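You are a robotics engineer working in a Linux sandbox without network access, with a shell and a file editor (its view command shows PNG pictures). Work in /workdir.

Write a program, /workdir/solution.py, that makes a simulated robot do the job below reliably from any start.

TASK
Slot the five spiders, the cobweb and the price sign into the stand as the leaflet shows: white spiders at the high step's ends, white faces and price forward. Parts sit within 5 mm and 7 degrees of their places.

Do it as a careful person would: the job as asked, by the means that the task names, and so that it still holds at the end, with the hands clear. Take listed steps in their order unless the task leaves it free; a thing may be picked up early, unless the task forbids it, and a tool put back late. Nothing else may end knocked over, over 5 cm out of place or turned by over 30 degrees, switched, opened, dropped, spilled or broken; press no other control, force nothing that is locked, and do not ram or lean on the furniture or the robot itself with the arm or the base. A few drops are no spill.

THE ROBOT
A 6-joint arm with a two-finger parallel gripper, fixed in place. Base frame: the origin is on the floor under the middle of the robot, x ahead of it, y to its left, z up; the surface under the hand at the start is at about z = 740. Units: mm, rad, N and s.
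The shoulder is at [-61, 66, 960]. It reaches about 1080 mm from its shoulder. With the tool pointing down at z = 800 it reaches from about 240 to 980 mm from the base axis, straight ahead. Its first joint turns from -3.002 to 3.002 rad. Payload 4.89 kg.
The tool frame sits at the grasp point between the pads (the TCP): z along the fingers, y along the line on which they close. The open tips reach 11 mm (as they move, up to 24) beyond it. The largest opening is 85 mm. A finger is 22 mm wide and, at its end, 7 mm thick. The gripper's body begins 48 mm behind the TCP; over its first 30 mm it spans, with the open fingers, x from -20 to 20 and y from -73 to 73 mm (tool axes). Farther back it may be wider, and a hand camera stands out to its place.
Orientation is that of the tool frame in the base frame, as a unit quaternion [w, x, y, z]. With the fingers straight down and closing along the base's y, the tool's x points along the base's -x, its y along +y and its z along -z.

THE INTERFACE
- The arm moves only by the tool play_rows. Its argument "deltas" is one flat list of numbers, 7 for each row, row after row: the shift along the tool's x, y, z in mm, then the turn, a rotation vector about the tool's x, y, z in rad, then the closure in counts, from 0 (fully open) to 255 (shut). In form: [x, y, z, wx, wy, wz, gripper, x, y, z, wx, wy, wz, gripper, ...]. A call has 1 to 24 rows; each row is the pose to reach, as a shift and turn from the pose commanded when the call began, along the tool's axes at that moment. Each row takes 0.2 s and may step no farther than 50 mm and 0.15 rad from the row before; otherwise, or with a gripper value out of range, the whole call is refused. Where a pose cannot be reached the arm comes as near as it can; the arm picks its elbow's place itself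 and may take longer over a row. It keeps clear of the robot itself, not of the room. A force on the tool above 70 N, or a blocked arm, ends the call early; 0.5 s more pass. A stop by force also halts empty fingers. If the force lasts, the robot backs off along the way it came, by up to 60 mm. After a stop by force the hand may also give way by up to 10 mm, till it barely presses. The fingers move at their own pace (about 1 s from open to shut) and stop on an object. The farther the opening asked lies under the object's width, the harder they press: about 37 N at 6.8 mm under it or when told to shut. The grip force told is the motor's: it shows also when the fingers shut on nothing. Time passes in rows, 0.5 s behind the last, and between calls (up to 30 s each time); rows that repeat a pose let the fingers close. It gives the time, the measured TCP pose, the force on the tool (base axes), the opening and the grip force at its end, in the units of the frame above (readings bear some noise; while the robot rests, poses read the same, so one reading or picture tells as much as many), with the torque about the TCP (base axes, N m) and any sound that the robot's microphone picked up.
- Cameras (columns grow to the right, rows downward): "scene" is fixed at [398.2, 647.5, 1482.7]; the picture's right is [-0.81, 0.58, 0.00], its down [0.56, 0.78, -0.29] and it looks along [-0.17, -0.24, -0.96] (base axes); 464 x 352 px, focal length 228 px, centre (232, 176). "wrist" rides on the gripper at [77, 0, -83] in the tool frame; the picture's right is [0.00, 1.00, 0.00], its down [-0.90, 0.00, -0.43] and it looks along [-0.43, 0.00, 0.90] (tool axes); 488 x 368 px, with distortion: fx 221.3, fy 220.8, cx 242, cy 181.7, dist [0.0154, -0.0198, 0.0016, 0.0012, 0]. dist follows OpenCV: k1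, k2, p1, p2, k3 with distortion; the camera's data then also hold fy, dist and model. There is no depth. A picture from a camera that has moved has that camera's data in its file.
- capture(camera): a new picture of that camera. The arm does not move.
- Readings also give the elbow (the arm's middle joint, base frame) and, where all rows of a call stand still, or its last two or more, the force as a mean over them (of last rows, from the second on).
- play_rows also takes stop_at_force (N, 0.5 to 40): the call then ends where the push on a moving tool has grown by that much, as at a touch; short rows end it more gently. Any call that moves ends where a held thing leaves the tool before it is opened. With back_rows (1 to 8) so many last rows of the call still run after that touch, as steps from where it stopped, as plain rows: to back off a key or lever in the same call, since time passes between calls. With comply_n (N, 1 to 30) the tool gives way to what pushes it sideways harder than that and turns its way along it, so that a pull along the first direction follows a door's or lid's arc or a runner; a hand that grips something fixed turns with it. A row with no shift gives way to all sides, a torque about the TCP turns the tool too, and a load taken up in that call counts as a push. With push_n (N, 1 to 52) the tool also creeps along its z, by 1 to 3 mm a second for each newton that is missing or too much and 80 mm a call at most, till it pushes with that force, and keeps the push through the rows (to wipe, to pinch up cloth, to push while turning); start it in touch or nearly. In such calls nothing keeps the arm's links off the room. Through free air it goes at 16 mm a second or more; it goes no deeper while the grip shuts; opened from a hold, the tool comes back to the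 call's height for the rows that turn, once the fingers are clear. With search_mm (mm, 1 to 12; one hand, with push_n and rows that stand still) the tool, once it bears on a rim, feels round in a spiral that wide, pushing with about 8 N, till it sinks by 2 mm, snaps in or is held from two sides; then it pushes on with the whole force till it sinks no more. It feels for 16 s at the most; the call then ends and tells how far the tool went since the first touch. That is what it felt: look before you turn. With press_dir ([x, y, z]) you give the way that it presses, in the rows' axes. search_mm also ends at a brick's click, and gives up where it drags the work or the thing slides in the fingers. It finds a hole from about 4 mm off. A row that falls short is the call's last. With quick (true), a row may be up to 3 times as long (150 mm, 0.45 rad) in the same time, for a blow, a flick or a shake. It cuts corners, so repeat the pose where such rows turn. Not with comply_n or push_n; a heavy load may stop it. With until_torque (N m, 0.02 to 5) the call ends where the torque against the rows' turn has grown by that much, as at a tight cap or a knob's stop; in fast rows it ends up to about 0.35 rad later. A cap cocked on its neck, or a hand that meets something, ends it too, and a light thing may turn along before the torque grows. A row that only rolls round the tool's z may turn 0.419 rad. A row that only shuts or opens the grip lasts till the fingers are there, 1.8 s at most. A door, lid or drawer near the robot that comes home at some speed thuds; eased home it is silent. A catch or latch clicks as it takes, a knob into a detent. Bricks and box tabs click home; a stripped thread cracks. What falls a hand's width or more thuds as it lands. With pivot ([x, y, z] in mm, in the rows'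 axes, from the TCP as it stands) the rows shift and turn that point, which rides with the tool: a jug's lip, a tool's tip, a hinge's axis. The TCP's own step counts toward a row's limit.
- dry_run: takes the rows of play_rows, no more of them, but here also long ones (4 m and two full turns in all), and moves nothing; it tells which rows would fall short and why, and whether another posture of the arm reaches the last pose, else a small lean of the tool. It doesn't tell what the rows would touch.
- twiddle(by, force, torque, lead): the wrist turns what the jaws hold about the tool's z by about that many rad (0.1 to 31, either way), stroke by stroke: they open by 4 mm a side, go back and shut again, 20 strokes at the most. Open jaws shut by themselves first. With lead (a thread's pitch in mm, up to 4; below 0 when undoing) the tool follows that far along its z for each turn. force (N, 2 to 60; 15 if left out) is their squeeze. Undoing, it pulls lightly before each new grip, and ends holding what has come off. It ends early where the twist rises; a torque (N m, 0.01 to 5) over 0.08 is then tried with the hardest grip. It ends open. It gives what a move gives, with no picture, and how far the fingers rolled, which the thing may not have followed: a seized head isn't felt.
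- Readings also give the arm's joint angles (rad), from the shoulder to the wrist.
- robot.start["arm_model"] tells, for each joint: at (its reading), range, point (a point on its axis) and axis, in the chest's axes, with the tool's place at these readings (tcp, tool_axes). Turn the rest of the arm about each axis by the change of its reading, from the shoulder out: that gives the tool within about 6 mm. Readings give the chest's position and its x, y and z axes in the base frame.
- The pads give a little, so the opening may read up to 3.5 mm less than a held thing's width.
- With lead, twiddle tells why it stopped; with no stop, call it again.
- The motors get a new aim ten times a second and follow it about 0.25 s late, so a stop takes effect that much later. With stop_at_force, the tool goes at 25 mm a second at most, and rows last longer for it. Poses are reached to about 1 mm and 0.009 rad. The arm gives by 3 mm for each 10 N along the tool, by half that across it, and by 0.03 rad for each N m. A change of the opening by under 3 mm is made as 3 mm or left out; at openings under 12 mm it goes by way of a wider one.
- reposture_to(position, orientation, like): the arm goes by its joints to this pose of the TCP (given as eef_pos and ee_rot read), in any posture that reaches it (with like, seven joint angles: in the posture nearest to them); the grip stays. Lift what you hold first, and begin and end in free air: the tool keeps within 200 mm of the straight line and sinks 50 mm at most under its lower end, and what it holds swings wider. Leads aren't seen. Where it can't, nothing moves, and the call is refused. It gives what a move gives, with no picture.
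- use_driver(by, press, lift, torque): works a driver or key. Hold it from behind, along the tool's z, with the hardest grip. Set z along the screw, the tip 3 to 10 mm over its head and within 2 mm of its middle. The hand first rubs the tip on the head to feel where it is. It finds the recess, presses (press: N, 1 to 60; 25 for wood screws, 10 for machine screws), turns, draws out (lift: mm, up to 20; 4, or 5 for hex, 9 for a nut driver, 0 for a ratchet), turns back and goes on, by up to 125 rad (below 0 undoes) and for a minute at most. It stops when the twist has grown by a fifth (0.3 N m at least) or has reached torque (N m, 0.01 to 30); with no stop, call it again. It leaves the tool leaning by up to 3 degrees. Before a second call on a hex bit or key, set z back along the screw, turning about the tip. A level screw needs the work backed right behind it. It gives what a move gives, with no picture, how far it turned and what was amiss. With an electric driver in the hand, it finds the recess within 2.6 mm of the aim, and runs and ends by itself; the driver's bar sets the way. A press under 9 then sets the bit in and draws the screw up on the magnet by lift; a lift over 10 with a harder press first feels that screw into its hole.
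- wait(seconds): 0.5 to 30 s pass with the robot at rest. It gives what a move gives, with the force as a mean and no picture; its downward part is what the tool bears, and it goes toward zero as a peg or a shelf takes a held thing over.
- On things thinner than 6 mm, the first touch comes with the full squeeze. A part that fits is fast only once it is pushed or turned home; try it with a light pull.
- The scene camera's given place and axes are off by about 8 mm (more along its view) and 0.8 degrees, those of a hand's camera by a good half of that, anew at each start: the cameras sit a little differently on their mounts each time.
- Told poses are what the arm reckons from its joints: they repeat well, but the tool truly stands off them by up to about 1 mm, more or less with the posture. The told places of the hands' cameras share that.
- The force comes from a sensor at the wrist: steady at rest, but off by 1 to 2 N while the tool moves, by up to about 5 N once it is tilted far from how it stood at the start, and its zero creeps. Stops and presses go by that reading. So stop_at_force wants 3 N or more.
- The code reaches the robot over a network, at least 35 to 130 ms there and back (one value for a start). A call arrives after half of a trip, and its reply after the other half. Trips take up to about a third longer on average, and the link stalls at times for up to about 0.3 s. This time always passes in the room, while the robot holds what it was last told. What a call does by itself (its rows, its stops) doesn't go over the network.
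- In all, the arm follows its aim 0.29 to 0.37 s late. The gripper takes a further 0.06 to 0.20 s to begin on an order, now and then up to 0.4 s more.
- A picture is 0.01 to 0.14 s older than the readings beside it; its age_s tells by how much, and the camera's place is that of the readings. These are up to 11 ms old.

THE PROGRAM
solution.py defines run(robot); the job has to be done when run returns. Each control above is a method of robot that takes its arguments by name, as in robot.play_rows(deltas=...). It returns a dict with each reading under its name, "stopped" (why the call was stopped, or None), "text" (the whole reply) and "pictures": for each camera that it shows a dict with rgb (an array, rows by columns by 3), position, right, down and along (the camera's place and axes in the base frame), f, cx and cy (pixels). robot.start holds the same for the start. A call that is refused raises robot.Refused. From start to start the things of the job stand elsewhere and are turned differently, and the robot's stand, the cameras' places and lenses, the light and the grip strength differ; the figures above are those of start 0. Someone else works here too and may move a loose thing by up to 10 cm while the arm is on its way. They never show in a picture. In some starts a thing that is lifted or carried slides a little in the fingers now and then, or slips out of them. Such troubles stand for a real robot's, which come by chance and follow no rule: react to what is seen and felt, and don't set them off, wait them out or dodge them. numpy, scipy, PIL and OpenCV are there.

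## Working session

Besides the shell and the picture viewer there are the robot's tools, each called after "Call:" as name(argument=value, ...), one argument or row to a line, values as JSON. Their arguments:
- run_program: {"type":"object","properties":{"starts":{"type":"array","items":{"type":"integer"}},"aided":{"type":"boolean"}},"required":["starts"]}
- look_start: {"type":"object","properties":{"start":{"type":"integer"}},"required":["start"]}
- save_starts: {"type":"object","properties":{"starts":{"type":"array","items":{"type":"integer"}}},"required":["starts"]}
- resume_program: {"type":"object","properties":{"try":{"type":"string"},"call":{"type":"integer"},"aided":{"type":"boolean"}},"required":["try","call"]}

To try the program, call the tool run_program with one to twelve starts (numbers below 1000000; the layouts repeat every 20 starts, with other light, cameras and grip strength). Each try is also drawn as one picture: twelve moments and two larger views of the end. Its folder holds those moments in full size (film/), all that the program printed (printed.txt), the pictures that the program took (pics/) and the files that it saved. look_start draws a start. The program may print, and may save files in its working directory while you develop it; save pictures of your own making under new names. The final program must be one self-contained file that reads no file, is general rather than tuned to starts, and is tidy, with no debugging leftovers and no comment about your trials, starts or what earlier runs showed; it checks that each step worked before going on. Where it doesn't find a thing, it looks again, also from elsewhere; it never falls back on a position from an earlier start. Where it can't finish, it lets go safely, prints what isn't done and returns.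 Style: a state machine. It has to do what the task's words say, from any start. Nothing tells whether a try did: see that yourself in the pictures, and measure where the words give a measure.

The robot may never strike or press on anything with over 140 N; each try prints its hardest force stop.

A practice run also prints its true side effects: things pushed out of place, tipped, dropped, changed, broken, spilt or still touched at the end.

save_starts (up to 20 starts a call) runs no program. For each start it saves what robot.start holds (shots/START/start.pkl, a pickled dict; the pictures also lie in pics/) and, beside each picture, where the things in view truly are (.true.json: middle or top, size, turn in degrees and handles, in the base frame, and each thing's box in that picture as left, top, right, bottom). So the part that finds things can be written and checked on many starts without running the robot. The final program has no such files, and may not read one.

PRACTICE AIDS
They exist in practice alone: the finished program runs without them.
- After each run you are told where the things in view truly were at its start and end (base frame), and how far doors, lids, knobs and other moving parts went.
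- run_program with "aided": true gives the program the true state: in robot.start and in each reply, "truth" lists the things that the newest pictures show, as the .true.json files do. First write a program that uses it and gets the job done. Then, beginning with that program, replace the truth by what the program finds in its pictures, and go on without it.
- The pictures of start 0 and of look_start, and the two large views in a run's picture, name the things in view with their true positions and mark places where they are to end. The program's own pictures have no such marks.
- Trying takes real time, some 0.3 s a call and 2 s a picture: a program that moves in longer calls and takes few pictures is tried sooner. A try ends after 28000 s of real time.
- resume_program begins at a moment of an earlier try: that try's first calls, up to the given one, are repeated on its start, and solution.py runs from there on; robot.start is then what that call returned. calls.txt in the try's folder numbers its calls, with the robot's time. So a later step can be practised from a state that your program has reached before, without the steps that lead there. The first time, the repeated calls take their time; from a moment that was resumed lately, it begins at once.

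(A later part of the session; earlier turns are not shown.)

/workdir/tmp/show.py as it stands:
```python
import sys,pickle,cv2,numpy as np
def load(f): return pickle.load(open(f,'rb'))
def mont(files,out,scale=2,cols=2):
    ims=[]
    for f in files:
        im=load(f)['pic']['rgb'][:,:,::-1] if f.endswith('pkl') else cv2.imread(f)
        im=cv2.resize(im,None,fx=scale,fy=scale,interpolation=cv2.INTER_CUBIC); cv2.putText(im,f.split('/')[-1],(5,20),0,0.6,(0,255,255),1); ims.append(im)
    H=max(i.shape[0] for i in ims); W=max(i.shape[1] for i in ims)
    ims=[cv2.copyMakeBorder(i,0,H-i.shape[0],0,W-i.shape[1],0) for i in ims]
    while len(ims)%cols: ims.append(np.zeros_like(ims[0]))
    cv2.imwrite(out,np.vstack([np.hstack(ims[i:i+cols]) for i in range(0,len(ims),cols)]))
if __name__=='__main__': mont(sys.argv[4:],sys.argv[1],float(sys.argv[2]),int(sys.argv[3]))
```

```bash
cd /workdir; python tmp/show.py tmp/a.png 1.3 3 runs/032_start22/v030.pkl runs/032_start22/v035.pkl runs/032_start22/v040.pkl runs/032_start22/v041.pkl runs/032_start22/v042.pkl runs/032_start22/film/05_364s.png; ls runs | tr '\n' ' '; ls -la runs/032_start22/pics | sed -n 1,200p | awk '{printf "%s ", $9}' | cut -c1-900
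```

```text
002_start1 003_start16 004_start16 005_start16 006_start16 007_start0 007_start1 007_start16 007_start2 007_start3 007_start4 008_start0 008_start16 008_start2 008_start3 008_start5 008_start6 008_start7 008_start8 009_start0 009_start1 009_start2 009_start3 009_start4 009_start5 009_start6 009_start7 009_start8 009_start9 010_start0 011_start0 012_start0 013_start0 014_start1 015_start1 016_start1 017_start1 018_start1 019_start0 019_start1 020_start0 020_start2 020_start3 020_start6 021_start10 021_start11 021_start13 021_start16 021_start2 021_start9 022_start10 022_start2 022_start3 022_start6 023_start11 024_start0 024_start11 024_start16 024_start2 025_start1 026_start1 027_start1 028_start1 028_start4 028_start5 028_start7 029_start4 029_start5 029_start7 029_start8 030_start13 030_start5 030_start9 031_start9 032_start20 032_start21 032_start22 032_start23 032_start24 032_start25 032_start26 032_start27 032_start28 032_start29 032_start30 032_start31  . .. 000_scene.json 000_scene.png 000_wrist.json 000_wrist.png 001_scene.json 001_scene.png 005_wrist.json 005_wrist.png 012_wrist.json 012_wrist.png 017_wrist.json 017_wrist.png 022_wrist.json 022_wrist.png 027_wrist.json 027_wrist.png 032_wrist.json 032_wrist.png 037_wrist.json 037_wrist.png 043_wrist.json 043_wrist.png 049_wrist.json 049_wrist.png 055_wrist.json 055_wrist.png 060_wrist.json 060_wrist.png 070_wrist.json 070_wrist.png 081_wrist.json 081_wrist.png 088_wrist.json 088_wrist.png 101_wrist.json 101_wrist.png 1044_wrist.json 1044_wrist.png 111_wrist.json 111_wrist.png 122_wrist.json 122_wrist.png 128_wrist.json 128_wrist.png 136_wrist.json 136_wrist.png 141_wrist.json 141_wrist.png 155_wrist.json 155_wrist.png 163_wrist.json 163_wrist.png 172_wrist.json 172_wrist.png 178_wrist.json 178_wrist.png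 189_wrist.json 189_wrist.png 197_wrist.json 197_wrist.png 206_wrist.json 206_wri
```

View /workdir/tmp/a.png

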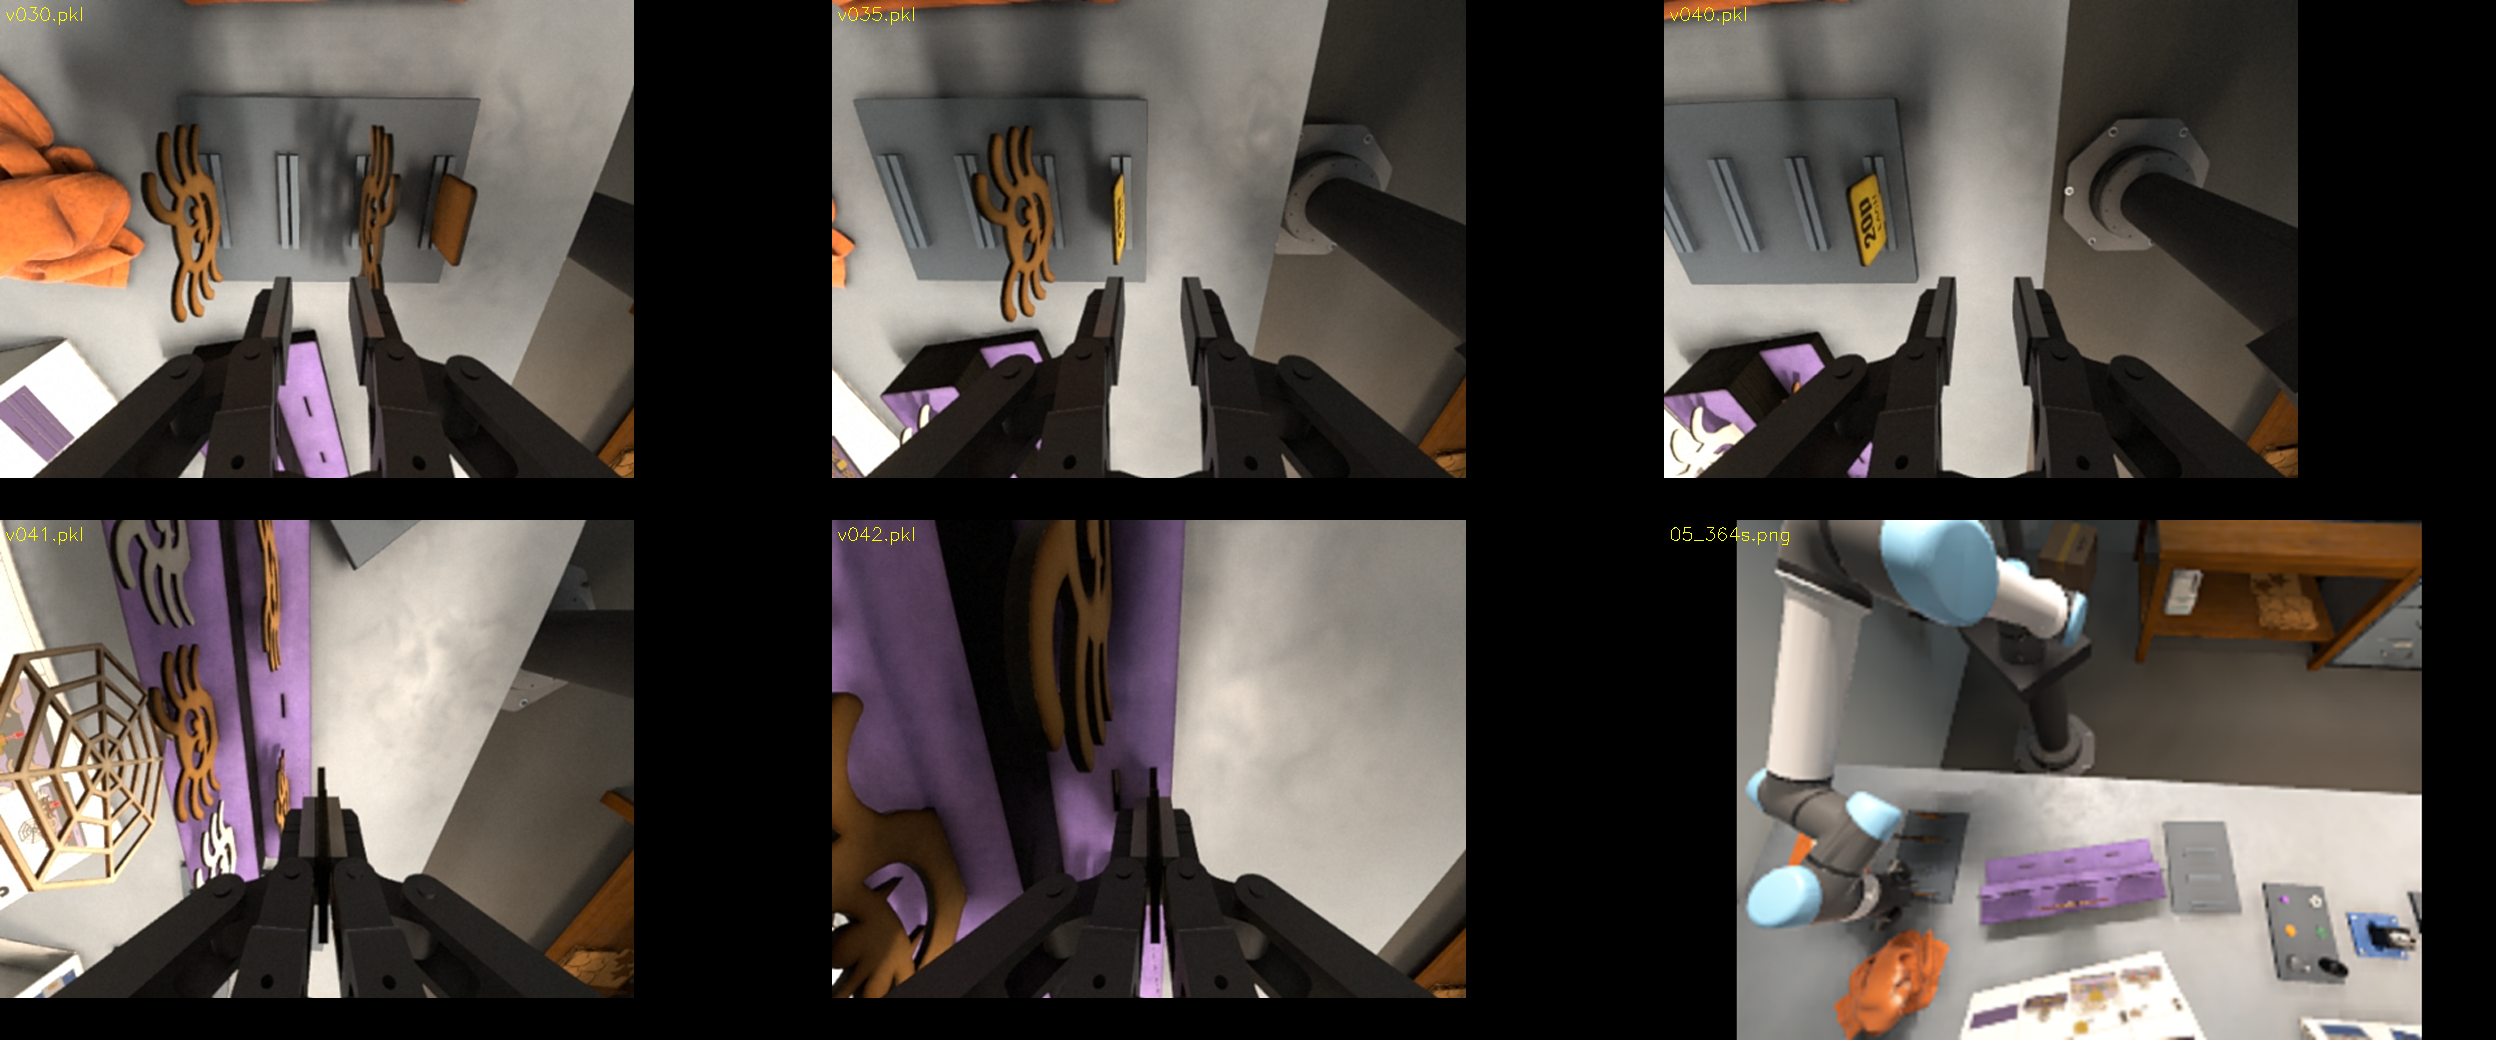

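```bash
cd /workdir; for d in runs/02[0-4]_start* runs/019* runs/032*; do if grep -q 'chose price' $d/log.txt; then echo == $d; grep -A12 'chose price' $d/log.txt | grep 'sight 0\|hold\|early' | head -3 | cut -c1-170; fi; done; cat dev/e_parts.py | sed -n 1,140p
```

```text
== runs/021_start13
  sight 0.88 [-0.41 -2.02 -0.   -0.82  0.    1.31] T [-0.5  0.5 -0.3] yaw -0.9 tilt 90 h 57.0
  hold 2.8 23.6 [-0.   -0.07  0.    0.05  0.    0.16]
  feel early -0.2 band [-0.04 -0.4 ] tips [-0.05  0.   22.5 ] T [ 0.3 -0.3 -0.3] yaw -0.5 tilt 90 h 58.0
== runs/021_start9
  sight 0.88 [-1.41  0.89 -0.   -0.74  0.    0.85] T [ 0.1 -0.9 -0.5] yaw -0.6 tilt 90 h 57.0
  hold 2.9 20.7 [ 0.   -0.42  0.   -0.27 -0.    0.32]
  feel early 0.1 band [1.25 0.12] tips [ 0.74  0.   22.77] T [ 1.1  0.1 -0.5] yaw 0.4 tilt 90 h 58.0
== runs/022_start10
  sight 0.86 [-1.36 -1.6  -0.   -1.05  0.01  0.59] T [ 0.2 -0.4 -0.8] yaw 0.6 tilt 90 h 57.0
  hold 2.8 20.2 [-0.    0.53  0.   -0.13  0.   -0.01]
  feel early 14.0 band [ 1.02 -0.52] tips [ 0.43  0.   36.12] T [ 1.4  0.3 -0.8] yaw -0.1 tilt 90 h 58.0
== runs/022_start2
  sight 0.87 [-0.85 -0.5  -0.   -0.82  0.    0.45] T [-0.9  0.2 -0.7] yaw 0.4 tilt 90 h 57.0
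  hold 2.9 20.2 [ 0.    0.3   0.   -0.02 -0.    0.03]
  feel early 0.2 band [0.37 0.03] tips [ 0.08  0.   22.11] T [-1.1 -0.3 -0.7] yaw 0.2 tilt 90 h 58.0
== runs/022_start3
  sight 0.91 [ 0.98 -0.05 -0.   -0.81 -0.   -1.9 ] T [-0.7 -0.1  0.3] yaw 0.8 tilt 90 h 57.0
  hold 2.7 28.8 [-0.    0.09  0.   -0.04  0.   -0.3 ]
  feel early 0.1 band [-0.14 -0.19] tips [ 0.44  0.   21.73] T [ 0.  -0.   0.3] yaw 0.4 tilt 90 h 58.0
== runs/022_start6
  sight 0.87 [-1.06  0.85 -0.   -0.77  0.    0.53] T [-0.5 -1.3  0.5] yaw 0.9 tilt 90 h 57.0
  hold 2.7 20.7 [-0.   -0.38  0.   -0.26  0.   -0.14]
  feel early 0.2 band [0.46 0.71] tips [ 0.21  0.   22.59] T [-0.1 -0.   0.5] yaw -0.2 tilt 90 h 58.0
== runs/024_start0
  sight 0.81 [-0.04 -0.9  -0.01 -0.87  0.01  1.06] T [ 0.8  0.3 -0.4] yaw -0.2 tilt 90 h 57.0
  hold 2.9 32.1 [-0.    0.04  0.   -0.21  0.   -0.07] [0.48 2.01 0.9 ]
== runs/024_start11
  sight 0.83 [-1.32 -0.71 -0.01  0.05 -0.01 -1.85] T [ 0.3  0.2 -0.8] yaw 0.3 tilt 90 h 57.0
  hold 2.9 24.3 [ 0.   -0.35  0.    0.32 -0.   -0.02] [ 0.15 -1.57  0.9 ]
  feel early -0.21 band 0.19 tips [ 0.43  0.   14.54] T [ 0.6 -0.2 -0.8] yaw -0.5 tilt 90 h 58.0
== runs/024_start16
  sight 0.82 [-0.42  1.12 -0.01 -0.27 -0.01 -0.91] T [ 0.9 -0.1 -0.4] yaw 0.7 tilt 90 h 57.0
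  hold 2.7 24.3 [ 0.    0.21  0.   -0.29 -0.    0.05] [-0.22 -2.07  0.1 ]
  feel early -0.01 band -0.09 tips [-0.12  0.   16.03] T [ 0.6  0.3 -0.4] yaw -0.3 tilt 90 h 58.0
== runs/019_start1
  sight 0.91 [ 0.36 -1.51 -0.   -0.89  0.   -1.07] TRUE [-0.1 -0.4 -0.4] yaw 0.1 tilt 90 h 57.0
  hold 3.3 16.2 [-0.    0.23  0.    0.16  0.    0.12]
  feel early -0.1 band [-0.97  0.01] tips [-0.1  0.  22.1] TRUE [-0.8 -0.4 -0.4] yaw -0.3 tilt 90 h 58.0
== runs/032_start20
  sight 0.94 [-0.04 -0.96 -0.01 -1.92 -0.   -1.09] 
  hold 3.1 16.2 [-0.    0.35  0.   -0.09  0.   -0.35] [-1.   -0.05  0.7 ]
== runs/032_start21
  sight 0.93 [-0.1   0.07 -0.01 -1.25  0.   -0.98] 
  hold 2.8 20.0 [-0.   -0.17  0.   -0.2   0.   -0.27] [-0.98 -0.71  0.1 ]
  feel early 0.29 band 2.28 tips [-0.9   0.   14.46] 
== runs/032_start22
  sight 0.94 [-0.92 -2.31  0.01 -2.28 -0.01  2.17] 
  hold 3.1 30.0 [-0.   -0.05  0.    0.21  0.    0.02] [ 0.41 -0.57  0.  ]
  feel early 4.31 band -7.49 tips [ 0.7   0.   18.98] 
== runs/032_start23
  sight 0.94 [-0.51  0.91 -0.02 -1.31 -0.01 -1.15] 
  hold 3.2 24.9 [ 0.   -0.41  0.    0.02 -0.   -0.12] [ 0.42 -0.16  0.  ]
== runs/032_start24
  sight 0.94 [-0.67  2.79 -0.07 -2.08  0.01  2.18] 
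  hold 3.1 29.5 [-0.   -0.04  0.    0.21  0.    0.18] [ 0.22 -1.55  0.6 ]
  feel early 2.43 band -8.17 tips [ 0.06  0.   16.79] 
== runs/032_start25
  sight 0.94 [ 0.37 -1.72  0.   -2.   -0.    1.32] 
  hold 3.1 18.9 [-0.   -0.56  0.    0.05  0.    0.19] [-0.35 -0.88  0.9 ]
  feel early 0.1 band -0.49 tips [ 0.46  0.   14.57] 
== runs/032_start26
  sight 0.94 [-1.4  -0.19 -0.01 -1.66  0.    2.27] 
  hold 3.1 35.5 [-0.    0.16  0.    0.08  0.    0.21] [-0.19  0.92 -0.7 ]
  feel early 0.49 band -1.6 tips [ 0.09  0.   15.32] 
== runs/032_start27
  sight 0.94 [ 0.08  1.65 -0.02 -1.35  0.   -0.09] 
  hold 2.7 30.8 [ 0.   -0.24  0.    0.07 -0.   -0.12] [-0.53 -2.22  0.2 ]
  feel early -0.12 band 1.6 tips [ 0.78  0.   14.22] 
== runs/032_start31
  sight 0.95 [ 1.07 -1.98  0.   -1.72  0.   -1.92] 
  hold 3.2 27.8 [-0.   -0.27  0.    0.08  0.    0.01] [-0.23  1.51  0.8 ]
  feel early 7.4 band -0.06 tips [-0.61  0.   22.16] 
# ---------------------------------------------------------------- finding the cut-outs

LIKE_ENOUGH = {"cobweb": 0.45, "brown spider": 0.55, "white spider": 0.55, "price sign": 0.7}
SURE = {"cobweb": 0.42, "brown spider": 0.6, "white spider": 0.6, "price sign": 0.8}
FOUND = 0.7             # for one that fell, seen from several sides


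def face_layer(view, kind):
    """The picture as one number that is high on this kind's face."""
    red, _, blue = np.moveaxis(view.rgb, -1, 0)
    return blue if kind == "white spider" else red - blue


def likeness(values, cover):
    values, cover = values - values.mean(), cover - cover.mean()
    return values @ cover / (np.linalg.norm(cover) * np.sqrt(values @ values + 9 * len(values)))


def face_value(view, layer, kind, pose):
    """A layer's usual value on the face of a cut-out at pose."""
    points, cover = SHAPES[kind].template(2, 2, 1.5)
    return np.median(view.sample(layer, apply(pose, points[cover > 0.85 * cover.max()])))


def telling_layer(view, kind, pose):
    """The mix of a picture's colours that best tells the face at pose from what is round it."""
    tints = view.red / 0.12, view.blue / 0.15, np.log(view.light) / 0.7
    unlike = sum((tint - face_value(view, tint, kind, pose)) ** 2 for tint in tints)
    layers = np.array([100 / (1 + unlike), *np.moveaxis(view.rgb, -1, 0)], np.float32)
    points, cover = SHAPES[kind].template(2, 2, 1.5)
    values = np.array([view.sample(layer, apply(pose, points)) for layer in layers])
    spread = np.cov(values, cover)
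    mix = np.linalg.solve(spread[:4, :4] + 20 * np.eye(4), spread[:4, 4])
    return np.tensordot(mix / (np.linalg.norm(mix) + 1e-9), layers, 1)


def right_colour(view, kind, pose):
    red, blue = (face_value(view, layer, kind, pose) for layer in (view.red, view.blue))
    return {"cobweb": blue < -0.08 and red < 0.45, "white spider": abs(blue) < 0.3 and red < 0.15,
            "brown spider": blue < -0.3 and 0.15 < red < 0.6, "price sign": blue < -0.5 and red < 0.3}[kind]


def agreement(sights, kind, pose, blur):
    """How well a cut-out at pose fits these sights, each a view and a layer of its picture."""
    points, cover = SHAPES[kind].template(2, 2, blur, 12 if pose[2, 2] > 0.97 else -6)     # rails hide the tab
    points = apply(pose, points)
    eyes = np.array([view.pose[:3, 3] for view, _ in sights]) - points.mean(0)
    facing = np.maximum(-eyes @ pose[:3, 1] / np.linalg.norm(eyes, axis=1), 0.2)
    return np.average([likeness(view.sample(layer, points), cover) for view, layer in sights], weights=facing)


def fit_part(sights, kind, pose, free, level=0.0):
    """Shifts and turns a cut-out, about these of its six axes at a level, till it fits the sights."""
    scale, pivot = np.array([1, 1, 1, 0.015, 0.015, 0.015]), shift(z=level)
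    for blur in (3.0, 1.5):
        soft = [(view, cv2.GaussianBlur(layer, (0, 0), blur / 3)) for view, layer in sights]

        def moved(values):
            six = np.zeros(6)
            six[list(free)] = values
            return pose @ pivot @ shift(*six[:3]) @ turn((six * scale)[3:]) @ inv(pivot)

        def cost(values):
            return 2e-4 * values @ values - agreement(soft, kind, moved(values), blur)

        simplex = np.vstack([np.zeros(len(free)), np.eye(len(free)) * blur / 2])
        best = minimize(cost, simplex[0], method="Nelder-Mead",
                        options={"initial_simplex": simplex, "xatol": 0.03, "fatol": 1e-3})
        pose = moved(best.x)
    return pose, -best.fun


def refit_part(views, kind, pose, free, level=0.0):
    """Fits a cut-out that is already near pose by the colour that its face has there."""
    for _ in range(2):
        pose, score = fit_part([(view, telling_layer(view, kind, pose)) for view in views], kind, pose, free, level)
    return pose, score


def scan_parts(view, kind, middle, reach, lean=0.0, cell=2.5):
    """Slides a cut-out on its foot, leant back by so much, over a square round middle.

    Gives the best poses.
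    """
    points, cover = SHAPES[kind].template(5, 5 if kind == "cobweb" else 7, 3.0)
    leant = turn(X * -lean)
    points = apply(leant, points)
    cover = (cover - cover.mean()) / np.linalg.norm(cover - cover.mean())
    count, border = 2 * int(reach / cell), int(np.hypot(*points.T[:2]).max() / cell) + 2
    line = (np.arange(count + 2 * border) - count / 2 - border) * cell
    ground = np.stack([*np.meshgrid(line, line, indexing="ij"), np.zeros((len(line),) * 2)], -1) + middle
    layer = cv2.GaussianBlur(face_layer(view, kind), (0, 0), 0.8)
    levels = {z: view.sample(layer, ground + Z * z) for z in set(points[:, 2])}
    squares = {z: level * level for z, level in levels.items()}
    ground = ground[border:-border, border:-border]
    to_eye = view.pose[:3, 3] - ground
    best, best_yaw = np.zeros((2, count, count))
    for yaw in rad(np.arange(0, 360, 4)):
        facing = -to_eye @ (turn(Z * yaw) @ leant)[:3, 1] > (0.7 if lean else 0.15) * to_eye[..., 2]
        if facing.mean() < 0.05:
            continue
        total, square, match = np.zeros((3, count, count), np.float32)
        steps = np.round(apply(turn(Z * yaw), points)[:, :2] / cell).astype(int) + border
        for (i, j), z, weight in zip(steps, points[:, 2], cover):
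            window = np.s_[i:i + count, j:j + count]
            total += levels[z][window]
            square += squares[z][window]
            match += weight * levels[z][window]
        score = facing * match / np.sqrt(np.abs(square - total ** 2 / len(cover)) + 25 * len(cover))
        best_yaw[score > best] = yaw
        best = np.maximum(best, score)
    peaks = np.argwhere((best == cv2.dilate(best, np.ones((11, 11)))) & (best > 0.25))
    peaks = sorted(map(tuple, peaks), key=lambda peak: -best[peak])[:8]
    return [upright(*ground[peak], best_yaw[peak]) @ leant for peak in peaks]


def find_parts(view, middle, reach, kinds):
    """The standing cut-outs that a picture shows round middle: score, kind and pose of each."""
    found = []
    for kind in kinds:
        for guess in scan_parts(view, kind, middle, reach):
            pose, score = fit_part([(view, face_layer(view, kind))], kind, guess, (0, 1, 5))
            if score > LIKE_ENOUGH[kind] and right_colour(view, kind, pose):
                found.append((score, kind, pose))
    return found


def scan_fallen(view, layer, shape, middle, reach, cell=3.0):
    """Slides a cut-out, turned and tilted every way, over a square round middle.

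    Gives the best poses of its middle, with the face that shows as its front.
    """
    line = np.arange(-reach - 90, reach + 90, cell)
    x, y = np.meshgrid(line, line)
    image = view.sample(layer, np.stack([x, y, 0 * x], -1) + middle)
    image += 6 * (-1) ** np.indices(image.shape).sum(0)     # keeps plain ground from matching
    mask = cv2.GaussianBlur(np.float32(shape.mask), (0, 0), 1.5 * shape.GRAIN)
    centre = np.array([-shape.LEFT, shape.height / 2 - shape.BOTTOM]) * shape.GRAIN
    ray = (middle - view.pose[:3, 3]) / (middle - view.pose[:3, 3])[2]
    found = []
```

```bash
cd /workdir/dev; cat c_shapes.py | sed -n 1,89p; sed -n 140,239p e_parts.py
```

```text
# ---------------------------------------------------------------- the things

STEPS = ((-70.0, -10.0, 19.0), (-10.0, 70.0, 64.0))     # front edge, back edge, height
HALF_LENGTH = 205.0
SLOTS = np.array([[0, 53.7, 64], [0, 13.7, 64], [-137.6, 13.7, 64], [137.6, 13.7, 64],
                  [-105, -42.2, 19], [105, -42.2, 19], [0, -42.2, 19]])
MARKS = SLOTS + [[-0.3, -0.1, 0], [0, 0, 0], [0.5, 0.1, 0], [0.4, 0.1, 0],      # where the slots look darkest
                 [-0.3, 0, 0], [0, 0.1, 0], [-0.1, -0.1, 0]]
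SLOT_LENGTHS = np.array([37.0] * 6 + [24.5])
SLOT_DEPTH = 9.8
RAIL_DEPTH = 8.0
RAIL_FLOOR = 13.0       # how high above the table a cut-out stands on its board


class Shape:
    """A flat cut-out, drawn from the right half of its outline and of its holes.

    stroke is how wide its solid parts mostly are. But for its tab it looks the same when turned
    about the height hub by a whole turn over sides. waist is a width and its height, where it
    can be pinched by its edges.
    """

    GRAIN = 4           # cells per mm
    LEFT, BOTTOM = -80, -10

    def __init__(self, half_outline, holes, stroke, hub, sides, waist):
        self.stroke, self.hub, self.waist = stroke, hub, waist
        self.alike = [shift(z=hub) @ turn(Y * 2 * np.pi * side / sides) @ shift(z=-hub) for side in range(sides)]
        half = np.reshape(half_outline, (-1, 2)).astype(float)
        self.outline = np.vstack([half, half[::-1] * [-1, 1]])
        self.height = half[:, 1].max()
        self.mask = np.zeros((190 * self.GRAIN, 160 * self.GRAIN + 1), np.uint8)
        self.fill(self.outline, 1)
        for hole in holes:
            for side in (1, -1):
                self.fill(np.reshape(hole, (-1, 2)) * [side, 1], 0)

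    def fill(self, polygon, value):
        corners = np.round((polygon - [self.LEFT, self.BOTTOM]) * self.GRAIN).astype(np.int32)
        cv2.fillPoly(self.mask, [corners], value)

    @lru_cache(maxsize=None)
    def template(self, across, up, blur, bottom=12):
        """Points on and round the face, from bottom up, and how much of the face each shows."""
        cover = cv2.GaussianBlur(np.float32(self.mask), (0, 0), blur * self.GRAIN / 2,
                                 sigmaY=blur * self.GRAIN)
        away = cv2.distanceTransform(1 - self.mask, cv2.DIST_L2, 3) / self.GRAIN
        x, z = np.meshgrid(np.arange(-(75 // across) * across, 76, across), np.arange(bottom, 175, up))
        cells = np.int32((z - self.BOTTOM) * self.GRAIN), np.int32((x - self.LEFT) * self.GRAIN)
        near = away[cells] < 8
        return np.stack([x, 0 * x - 1.5, z], -1)[near], cover[cells][near]

    @lru_cache(maxsize=None)
    def rim(self, spacing):
        """Evenly spaced points along the outline."""
        loop = np.vstack([self.outline, self.outline[:1]])
        way = np.r_[0, np.cumsum(np.linalg.norm(np.diff(loop, axis=0), axis=1))]
        stops = np.arange(0, way[-1], spacing)
        return np.column_stack([np.interp(stops, way, loop[:, 0]), 0 * stops, np.interp(stops, way, loop[:, 1])])


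def web_holes():
    """The cobweb's openings: four rings of them between eight spokes."""
    holes = []
    for angle in np.arange(-2, 3) * np.pi / 4:
        out, side = np.array([np.cos(angle), np.sin(angle)]), np.array([-np.sin(angle), np.cos(angle)])
        for inner, outer in ((4, 15), (18, 31), (34, 47), (50, 63.5)):
            holes.append([[0, 98.5] + out * r + side * sign * (r * np.tan(np.pi / 8) - 1.6)
                          for r, sign in ((inner, 1), (outer, 1), (outer, -1), (inner, -1))])
    return holes


SPIDER = Shape(
    [17.7, 0, 17.7, 9.5, 22, 9.5, 30, 26, 33, 29, 37, 30.7, 42, 31, 48, 29.5, 53, 26, 57, 21.5,
     60, 20.3, 62.5, 22, 63, 25, 61, 29, 55, 35, 48, 38.5, 42, 39.5, 33, 38, 33, 46, 38, 49,
     45, 50, 52, 48.5, 57, 44.5, 60, 42, 63, 43, 64, 46, 62, 50.5, 56, 56, 47, 58.5, 39, 58,
     31, 55, 30, 63, 38, 68.5, 45, 70, 51, 68.5, 56, 65, 59, 64.3, 61.5, 66.5, 61.5, 70, 57, 75,
     51, 78, 45, 78.7, 36, 76.5, 26, 69.3, 20, 75.5, 23, 82, 28, 87, 34, 89, 39, 87.7, 42, 87.7,
     45, 90, 45, 93, 41, 96.5, 34, 98, 27, 96, 20, 90, 15, 83, 12.5, 78.5, 6, 79.5, 0, 80],
    [[2, 55, 5, 63, 13, 66, 20, 63, 24, 55, 21, 48, 15, 44, 13.5, 50, 9, 52.5, 4, 49],
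     [0, 21.5, 9, 23, 16, 28, 19.5, 36.5, 0, 34]], 
    stroke=30, hub=50, sides=1, waist=(66, 42.8))
COBWEB = Shape([17.7, 0, 17.7, 9.8, 20, 10, 12, 19, 27.5, 32, 66.5, 71, 66.5, 126, 27.5, 165],
               web_holes(), stroke=8, hub=98.5, sides=8, waist=(40, 4))
SIGN = Shape([11.5, 0, 11.5, 9, 23, 9, 27.2, 10.8, 29, 15, 29, 51, 27.2, 55.2, 23, 57], [],
             stroke=60, hub=33, sides=2, waist=(58, 35))
SHAPES = {"cobweb": COBWEB, "brown spider": SPIDER, "white spider": SPIDER, "price sign": SIGN}


    found = []
    spins = np.linspace(0, 2 * np.pi / len(shape.alike), max(6, 30 // len(shape.alike)), endpoint=False)
    for tilt, count, base in ((0, 1, 0), (0, 1, 20), (0, 1, 64), (12, 6, 5), (27, 8, 5), (45, 10, 10), (62, 12, 10)):
        above = view.pose[2, 3] - middle[2]
        scale = above / (above - base - np.sin(rad(tilt)) * shape.height / 2) / cell
        for toward, spin in product(np.arange(count) * 2 * np.pi / count, spins):
            lie = turn(turn(Z * toward)[:3, 0] * rad(tilt)) @ turn(Z * spin) @ turn(X * -np.pi / 2)
            flat = (lie[:2, [0, 2]] - np.outer(ray[:2], lie[2, [0, 2]])) * scale
            half = np.int32(np.abs((shape.outline - [0, shape.height / 2]) @ flat.T).max(0) + 3)
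            warp = np.column_stack([flat / shape.GRAIN, half - flat @ centre / shape.GRAIN])
            scores = cv2.matchTemplate(image, cv2.warpAffine(mask, warp, 2 * half + 1), cv2.TM_CCOEFF_NORMED)
            _, score, _, corner = cv2.minMaxLoc(scores)
            if abs(np.linalg.det(flat / scale)) > 0.4:
                found.append((score, shift(*middle + np.r_[line[corner + half], 0]) @ lie))
    poses = []
    for _, pose in sorted(found, key=lambda entry: -entry[0])[:150]:
        if all(np.abs(pose - other)[:3].dot([1, 1, 1, 0.03]).max() > 0.9 for other in poses):
            poses.append(pose)
    return poses[:12]


def lying_guesses(views, kind, middle, reach):
    """Score, sights and pose of each way that a cut-out may lie round middle."""
    shape = SHAPES[kind]
    brush = np.ones((shape.stroke + 1,) * 2)
    for face in ("brown spider", "white spider"):       # by its tint, and by its brightness
        layers = [cv2.morphologyEx(face_layer(view, face), cv2.MORPH_TOPHAT, brush) for view in views]
        sights = [(view, cv2.GaussianBlur(layer, (0, 0), 1.0)) for view, layer in zip(views, layers)]
        for view, layer in sights:
            for pose in scan_fallen(view, layer, shape, middle, reach):
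                ray = (pose - view.pose)[:3, 3] / (pose - view.pose)[2, 3]
                poses = [shift(*ray * height) @ pose @ shift(z=-shape.height / 2) for height in range(0, 115, 6)]
                scores = [agreement(sights, kind, pose, 3.0) for pose in poses]
                yield max(scores), sights, poses[np.argmax(scores)]


def leaning_guesses(views, kind, middle, reach):
    """Score, sights and pose of each way that a cut-out may lean steeply round middle."""
    sights = [(view, cv2.GaussianBlur(face_layer(view, kind), (0, 0), 1.0)) for view in views]
    for view, lean in product(views, rad(np.arange(8, 57, 4))):
        for pose in scan_parts(view, kind, middle + Z * RAIL_FLOOR, reach / 2, lean)[:3]:
            yield agreement(sights, kind, pose, 3.0), sights, pose


def find_fallen(views, kind, middle, reach, others):
    """Score and pose of a cut-out lying or leaning round middle, other than those at known poses."""
    shape, best = SHAPES[kind], (0.0, None)
    hub = shift(z=shape.hub)
    for guesses in (lying_guesses, leaning_guesses):
        fresh = [guess for guess in guesses(views, kind, middle, reach)
                 if all(np.linalg.norm(((guess[2] - other) @ hub)[:3, 3]) > 15 for other in others)]
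        for first, sights, pose in sorted(fresh, key=lambda guess: -guess[0])[:8]:
            pose, _ = fit_part(sights, kind, pose, range(6), shape.hub)
            sights = [(view, telling_layer(view, kind, pose)) for view in views]
            pose = max((pose @ alike for alike in shape.alike), key=lambda pose: agreement(sights, kind, pose, 3.0))
            pose, score = refit_part(views, kind, pose, range(6), shape.hub)
            trace('    cand', round(first, 2), round(score, 2), (pose @ hub)[:3, 3], np.degrees(np.arccos(-pose[2, 1])).round())  #D
            if score > best[0] and all(np.linalg.norm(((pose - other) @ hub)[:3, 3]) > 15 for other in others):
                best = score, pose
            if best[0] > 0.8:
                return best
    return best


def measure_held(view, shape, pose):
    """How far a held cut-out, seen edge-on over purple, lies off a pose, along its x.

    It shows as a dark band, and the band's end tells. None if that is unclear.
    """
    eye = apply(inv(pose), view.pose[:3, 3])
    side = -np.sign((pose[:3, 0] @ view.pose[:3, 1]))       # the picture's top is at this side

    def bearings(points):
        return np.arctan2(side * (points[:, 0] - eye[0]), eye[2] - points[:, 2])

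    rim = shape.rim(0.25)
    end = rim[bearings(rim).argmax()]
    distance = np.hypot(*(end - eye)[::2])
    angles = bearings(rim).max() + np.arange(-22, 22, 0.2) / distance
    ys = np.arange(-10, 10.1, 0.2)
    fan = np.column_stack([eye[0] + side * distance * np.sin(angles), 0 * angles,
                           eye[2] - distance * np.cos(angles)])
    points = apply(pose, fan[:, None] + ys[:, None] * Y)
    blue, purple = view.sample(view.rgb[..., 2], points), view.sample(view.purple, points)
    dark = np.clip(1 - blue / np.maximum(grey_closing(blue, (1, 45), mode="nearest"), 1), 0, 1)
    column = uniform_filter1d(dark[:90].mean(0), 15).argmax()
    if not 25 <= column < len(ys) - 25:
        return None
    along = dark[:, column - 4:column + 5].mean(1)
    last = np.cumsum(along - 0.3).argmax()
    if not 30 <= last < len(along) - 20:
        return None
    core = blue[last - 15:last + 15, column - 4:column + 5].mean(1)
    inside, outside = core[:5].mean(), core[-5:].mean()
    if inside > 0.6 * outside or purple[last + 14, column] < 0.5:
        return None
    angle = np.interp(last - 15.5 + ((outside - core) / (outside - inside)).sum(), range(len(angles)), angles)
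    return side * (side * (eye[0] - rim[:, 0]) + np.tan(angle) * (eye[2] - rim[:, 2])).min()
```

```bash
cd /workdir; for s in 28 29 30; do echo == $s; grep -v 'peck\|\[v0\|\[v1' runs/032_start$s/log.txt | cut -c1-170 | awk 'NR>12' | head -${N:-48}; done
```

```text
== 28
  sight 0.83 [-0.4   2.16 -0.01  1.78 -0.    0.21] 
> grasp 0 t 111.1 call 53
  hold 2.9 33.2 [ 0.   -0.08  0.   -0.08 -0.    0.05] [-0.14  0.01  0.8 ]
> carry 0 t 120.1 call 57
  stand [-0.2  -0.12  0.    0.    0.   -0.03] [4, 6, 0, 5]
> feel 0 t 130.8 call 63
  feel early 56.09 band 0.9 tips [  0.21   0.   153.84] 
> regrip 0 t 133.5 call 66
  hold 2.9 33.5 [ 0.   -0.64  0.    0.02 -0.   -0.05] [1.13 0.44 0.5 ]
> feel_again 0 t 139.7 call 70
  feel early -0.2 band 0.37 tips [  0.16   0.   111.84] 
> insert 0 t 142.6 call 73
  push [ 1.05  0.05 -9.69] [ 1.91 -0.31  5.3 ]
> release 0 t 149.2 call 77
  released F [ 0.87 -0.23  0.6 ]
> check 0 t 153.4 call 79
  seated 0 0.48 [-0.39 -0.01 -0.25 -0.4   0.23  0.  ] True 
> choose 0 t 156.0 call 83
  chose brown spider [171.61 723.27] [-95.    1.7  64. ] [-35.   0.  30.] [180. -60.   0.] roll [-1.22  2.61  2.6 ]
> sight 1 t 156.0 call 86
  sight 0.93 [-0.52  0.25  0.    0.04  0.   -0.23] 
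> grasp 1 t 162.3 call 90
  hold 2.9 33.6 [ 0.    0.04  0.   -0.04 -0.    0.12] [0.03 0.28 0.4 ]
> carry 1 t 172.0 call 94
  no route [array([407.62, 458.54, 973.9 ]), array([407.62, 458.54, 938.9 ])]
TROUBLE carry the stand is out of reach
> back_off 1 t 172.0 call 94
> carry 1 t 174.3 call 95
  no route [array([407.62, 458.54, 973.9 ]), array([407.62, 458.54, 938.9 ])]
TROUBLE carry the stand is out of reach
> back_off 1 t 174.3 call 95
> carry 1 t 176.6 call 96
  no route [array([407.62, 458.54, 973.9 ]), array([407.62, 458.54, 938.9 ])]
TROUBLE carry the stand is out of reach
> back_off 1 t 176.6 call 96
DROP brown spider back_off 178.7 moved [-0.32  0.01 89.3 ]
> search 1 t 178.7 call 97
  parts [('whi', array([209., 769.]), -39, 0.87), ('whi', array([671., 264.]), -54, 0.87), ('pri', array([575., 194.]), -56, 0.92), ('bro', array([172., 723.]), -39, 0.89
> choose 1 t 184.9 call 101
TROUBLE choose the arm cannot take a brown spider to its slot
> give_up 1 t 184.9 call 137
== 29
> choose None t 95.5 call 49
  chose cobweb [ 96.16 704.88] [ 0.  41.7 64. ] [ 0.  0. 98.] [180.  -0.   0.] roll [-0.93 -2.18 -2.18]
> sight 0 t 95.5 call 52
  sight 0.85 [ 0.26  2.15 -0.01  1.99  0.    0.03] 
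> grasp 0 t 111.4 call 56
  hold 2.9 28.2 [-0.    0.28  0.    0.05  0.    0.04] [-0.4  -0.32  0.4 ]
> carry 0 t 120.7 call 60
  stand [-0.02  0.2   0.    0.    0.    0.06] [5, 6, 0, 4]
> feel 0 t 130.5 call 66
  feel early -0.01 band -0.4 tips [ 0.25  0.   97.69] 
> insert 0 t 139.1 call 70
  push [ 0.08  0.38 -9.9 ] [-0.34 -0.54  5.  ]
> release 0 t 147.8 call 76
  released F [0.2  0.02 0.2 ]
> check 0 t 152.4 call 78
  seated 0 0.74 [-0.99 -0.02 -0.4  -1.82  0.53 -0.  ] True 
> choose 0 t 155.0 call 82
  chose brown spider [576.19 246.71] [-95.    1.7  64. ] [-35.   0.  30.] [180. -60.   0.] roll [-2.12 -2.23 -1.8 ]
> sight 1 t 155.0 call 85
  sight 0.94 [ 0.25 -0.17 -0.   -0.03  0.   -0.49] 
> grasp 1 t 160.8 call 89
  hold 2.9 27.4 [-0.   -0.05  0.    0.11  0.    0.05] [ 0.08 -2.26  0.4 ]
> carry 1 t 170.5 call 93
  stand [ 0.15 -0.16  0.    0.    0.   -0.02] [1, 6, 4, 2]
> feel 1 t 181.8 call 99
  feel early 0.1 band 0.22 tips [ 0.31  0.   24.1 ] 
> regrip 1 t 190.3 call 103
  hold 2.9 28.5 [-0.   -0.22  0.   -0.05  0.    0.12] [2.33 1.66 6.6 ]
> feel_again 1 t 197.0 call 107
  feel early -0.21 band None tips [-35.08   0.    29.43] 
> feel 1 t 203.5 call 112
  feel early -0.2 band None tips [-35.08   0.    29.23] 
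> insert 1 t 206.6 call 115
  push [ 0.2  -0.09 -9.52] [-0.39 -0.14  6.3 ]
> release 1 t 215.3 call 121
  released F [2.04 1.63 6.7 ]
> check 1 t 219.8 call 123
  seated 1 0.87 [-0.28  0.    1.09  0.05  0.56  0.  ] True 
> choose 1 t 224.0 call 127
  chose white spider [ 51.  667.5] [-137.6    1.7   64. ] [ 0.  0. 24.] [180.  -0.   0.] roll [-0.88 -1.97 -1.97]
> sight 2 t 224.0 call 130
  sight 0.9 [-0.1   0.17 -0.    0.07  0.   -0.08] 
> grasp 2 t 229.3 call 134
  hold 2.9 27.5 [ 0.   -0.19  0.    0.26 -0.   -0.19] [-0.25  1.11  0.4 ]
> carry 2 t 239.0 call 138
  stand [-0.12 -0.25  0.    0.    0.   -0.17] [4, 2]
> feel 2 t 248.7 call 144
  feel early -0.3 band 0.08 tips [ 0.14  0.   24.  ] 
== 30
  sight 0.88 [ 0.06  2.51 -0.    1.88  0.   -0.08] 
> grasp 0 t 109.2 call 53
  hold 2.7 29.5 [-0.    0.21  0.   -0.08  0.   -0.28] [-0.24 -0.82  1.  ]
> carry 0 t 118.0 call 57
  stand [-0.18  0.04  0.    0.    0.   -0.06] [5, 0, 6, 4]
> feel 0 t 127.7 call 63
  feel early -0.1 band -0.92 tips [-0.46  0.   97.58] 
> insert 0 t 136.3 call 67
  push [ -0.02  -0.3  -10.  ] [-1.72  0.29  5.  ]
> release 0 t 144.4 call 73
  released F [ 0.17 -0.11  0.6 ]
> check 0 t 148.9 call 75
  seated 0 0.87 [ 0.78 -0.01  0.47 -0.98 -0.18  0.  ] True 
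> choose 0 t 151.4 call 79
  chose brown spider [395.52 518.35] [-95.    1.7  64. ] [-35.   0.  30.] [180. -60.   0.] roll [-0.72 -0.53 -0.17]
> sight 1 t 151.4 call 82
  sight 0.96 [-0.48  0.49  0.    0.15  0.   -0.12] 
> grasp 1 t 156.7 call 86
  hold 2.7 29.6 [ 0.   -0.04  0.   -0.09 -0.    0.06] [-0.01 -1.3   0.8 ]
> carry 1 t 165.8 call 90
  stand [0.23 0.12 0.   0.   0.   0.  ] [1, 6, 4, 2]
> feel 1 t 175.8 call 96
  feel early -0.0 band -0.57 tips [-0.41  0.   24.47] 
> regrip 1 t 184.3 call 100
  hold 2.7 30.0 [-0.    0.03  0.   -0.14  0.    0.38] [0.94 0.34 0.9 ]
> feel_again 1 t 190.5 call 104
  feel early -0.17 band None tips [-34.38   0.    29.77] 
> feel 1 t 196.6 call 109
  feel early -0.03 band None tips [-34.38   0.    29.74] 
> insert 1 t 199.4 call 112
  push [-1.08 -0.24 -6.4 ] [0.05 0.44 0.4 ]
  push [-1.03 -0.09 -7.68] [ 0.48 -0.55  1.6 ]
  push [ 0.61  0.09 -7.7 ] [-0.47 -0.53  1.1 ]
  push [-0.58 -0.36 -7.86] [-0.12  0.55  1.1 ]
  push [ 0.22  0.02 -7.63] [ 0.23 -0.39  1.2 ]
  push [ 0.64 -0.05 -7.79] [0.25 0.2  0.6 ]
  push [ 0.29  0.08 -7.73] [ 0.14 -0.69  1.3 ]
  push [ 0.81 -0.22 -7.47] [ 0.89 -0.1   1.4 ]
> return_to_rest 1 t 253.5 call 151
> regrip 1 t 257.5 call 153
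  hold 2.7 30.5 [-0.   -0.31  0.    0.05  0.    0.2 ] [1.38 0.29 1.  ]
> feel_again 1 t 262.0 call 157
  feel early -0.01 band None tips [-35.21   0.    30.38] 
> insert 1 t 264.9 call 160
  push [-1.63 -0.12 -0.97] [ 0.2  -0.25  0.9 ]
  push [-0.34  0.59 -0.97] [0.64 0.06 1.8 ]
  push [-0.24 -0.77 -1.01] [-0.09  0.42  2.  ]
  push [-0.04  0.22 -0.8 ] [-0.17  0.11  1.7 ]
```

```bash
cd /workdir; grep -n '' runs/032_start30/log.txt | sed -n 42,100p | cut -c1-150; python tmp/show.py tmp/a.png 1.3 3 runs/032_start30/v01[4-9].pkl
```

```text
42:> choose 0 t 151.4 call 79
43:  chose brown spider [395.52 518.35] [-95.    1.7  64. ] [-35.   0.  30.] [180. -60.   0.] roll [-0.72 -0.53 -0.17]
44:> sight 1 t 151.4 call 82
45:  [v016]
46:  sight 0.96 [-0.48  0.49  0.    0.15  0.   -0.12] 
47:> grasp 1 t 156.7 call 86
48:  hold 2.7 29.6 [ 0.   -0.04  0.   -0.09 -0.    0.06] [-0.01 -1.3   0.8 ]
49:> carry 1 t 165.8 call 90
50:  [v017]
51:  stand [0.23 0.12 0.   0.   0.   0.  ] [1, 6, 4, 2]
52:> feel 1 t 175.8 call 96
53:  [v018]
54:  feel early -0.0 band -0.57 tips [-0.41  0.   24.47] 
55:> regrip 1 t 184.3 call 100
56:  hold 2.7 30.0 [-0.    0.03  0.   -0.14  0.    0.38] [0.94 0.34 0.9 ]
57:> feel_again 1 t 190.5 call 104
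58:  [v019]
59:  feel early -0.17 band None tips [-34.38   0.    29.77] 
60:> feel 1 t 196.6 call 109
61:  [v020]
62:  feel early -0.03 band None tips [-34.38   0.    29.74] 
63:> insert 1 t 199.4 call 112
64:  peck [0. 0.] [-0.44 -0.   -3.44] [-0.5   0.33  1.3 ]
65:  push [-1.08 -0.24 -6.4 ] [0.05 0.44 0.4 ]
66:  peck [0.  0.4] [ 0.61  0.91 -3.36] [ 0.14 -0.33  1.6 ]
67:  push [-1.03 -0.09 -7.68] [ 0.48 -0.55  1.6 ]
68:  peck [0.2 0.2] [-0.53 -0.38 -3.54] [0.14 0.03 0.8 ]
69:  push [ 0.61  0.09 -7.7 ] [-0.47 -0.53  1.1 ]
70:  peck [0. 0.] [-0.57  0.27 -4.48] [0.63 0.42 0.2 ]
71:  push [-0.58 -0.36 -7.86] [-0.12  0.55  1.1 ]
72:  peck [0.  0.2] [-0.18  0.86 -3.68] [0.58 0.34 0.2 ]
73:  push [ 0.22  0.02 -7.63] [ 0.23 -0.39  1.2 ]
74:  peck [0.2 0. ] [ 0.26  0.61 -2.88] [ 0.17 -0.11  0.4 ]
75:  push [ 0.64 -0.05 -7.79] [0.25 0.2  0.6 ]
76:  peck [0.2 0.2] [ 0.23  0.35 -4.26] [-0.59  0.38  0.8 ]
77:  push [ 0.29  0.08 -7.73] [ 0.14 -0.69  1.3 ]
78:  peck [0.2 0. ] [-0.16  0.04 -3.9 ] [ 0.03 -0.14  0.2 ]
79:  push [ 0.81 -0.22 -7.47] [ 0.89 -0.1   1.4 ]
80:> return_to_rest 1 t 253.5 call 151
81:> regrip 1 t 257.5 call 153
82:  hold 2.7 30.5 [-0.   -0.31  0.    0.05  0.    0.2 ] [1.38 0.29 1.  ]
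83:> feel_again 1 t 262.0 call 157
84:  [v021]
85:  feel early -0.01 band None tips [-35.21   0.    30.38] 
86:> insert 1 t 264.9 call 160
87:  peck [0. 0.] [ 0.8   0.27 -0.41] [-0.25  0.16  0.8 ]
88:  peck [-0.6  0. ] [-1.56 -0.1  -0.79] [ 0.03 -0.14  1.2 ]
89:  push [-1.63 -0.12 -0.97] [ 0.2  -0.25  0.9 ]
90:  peck [-0.4 -0.2] [-0.26 -0.58 -0.47] [0.58 0.34 0.5 ]
91:  peck [-0.6  0.4] [-0.34  0.59 -0.97] [0.42 0.09 1.  ]
92:  push [-0.34  0.59 -0.97] [0.64 0.06 1.8 ]
93:  peck [-0.2  0.8] [ 0.43  1.17 -0.11] [-0.22  0.03  0.5 ]
94:  peck [-0.2 -0.2] [-0.19 -0.69 -1.01] [0.24 0.56 2.1 ]
95:  push [-0.24 -0.77 -1.01] [-0.09  0.42  2.  ]
96:  peck [-0.4  0.4] [-0.04  0.22 -0.8 ] [-0.2   0.25  1.1 ]
97:  push [-0.04  0.22 -0.8 ] [-0.17  0.11  1.7 ]
98:  peck [-0.8  0.4] [-0.68 -0.2  -1.  ] [-0.23  0.39  0.5 ]
99:  push [-0.68 -0.2  -1.  ] [0.  0.  0.9]
100:> return_to_rest 1 t 308.4 call 198
```

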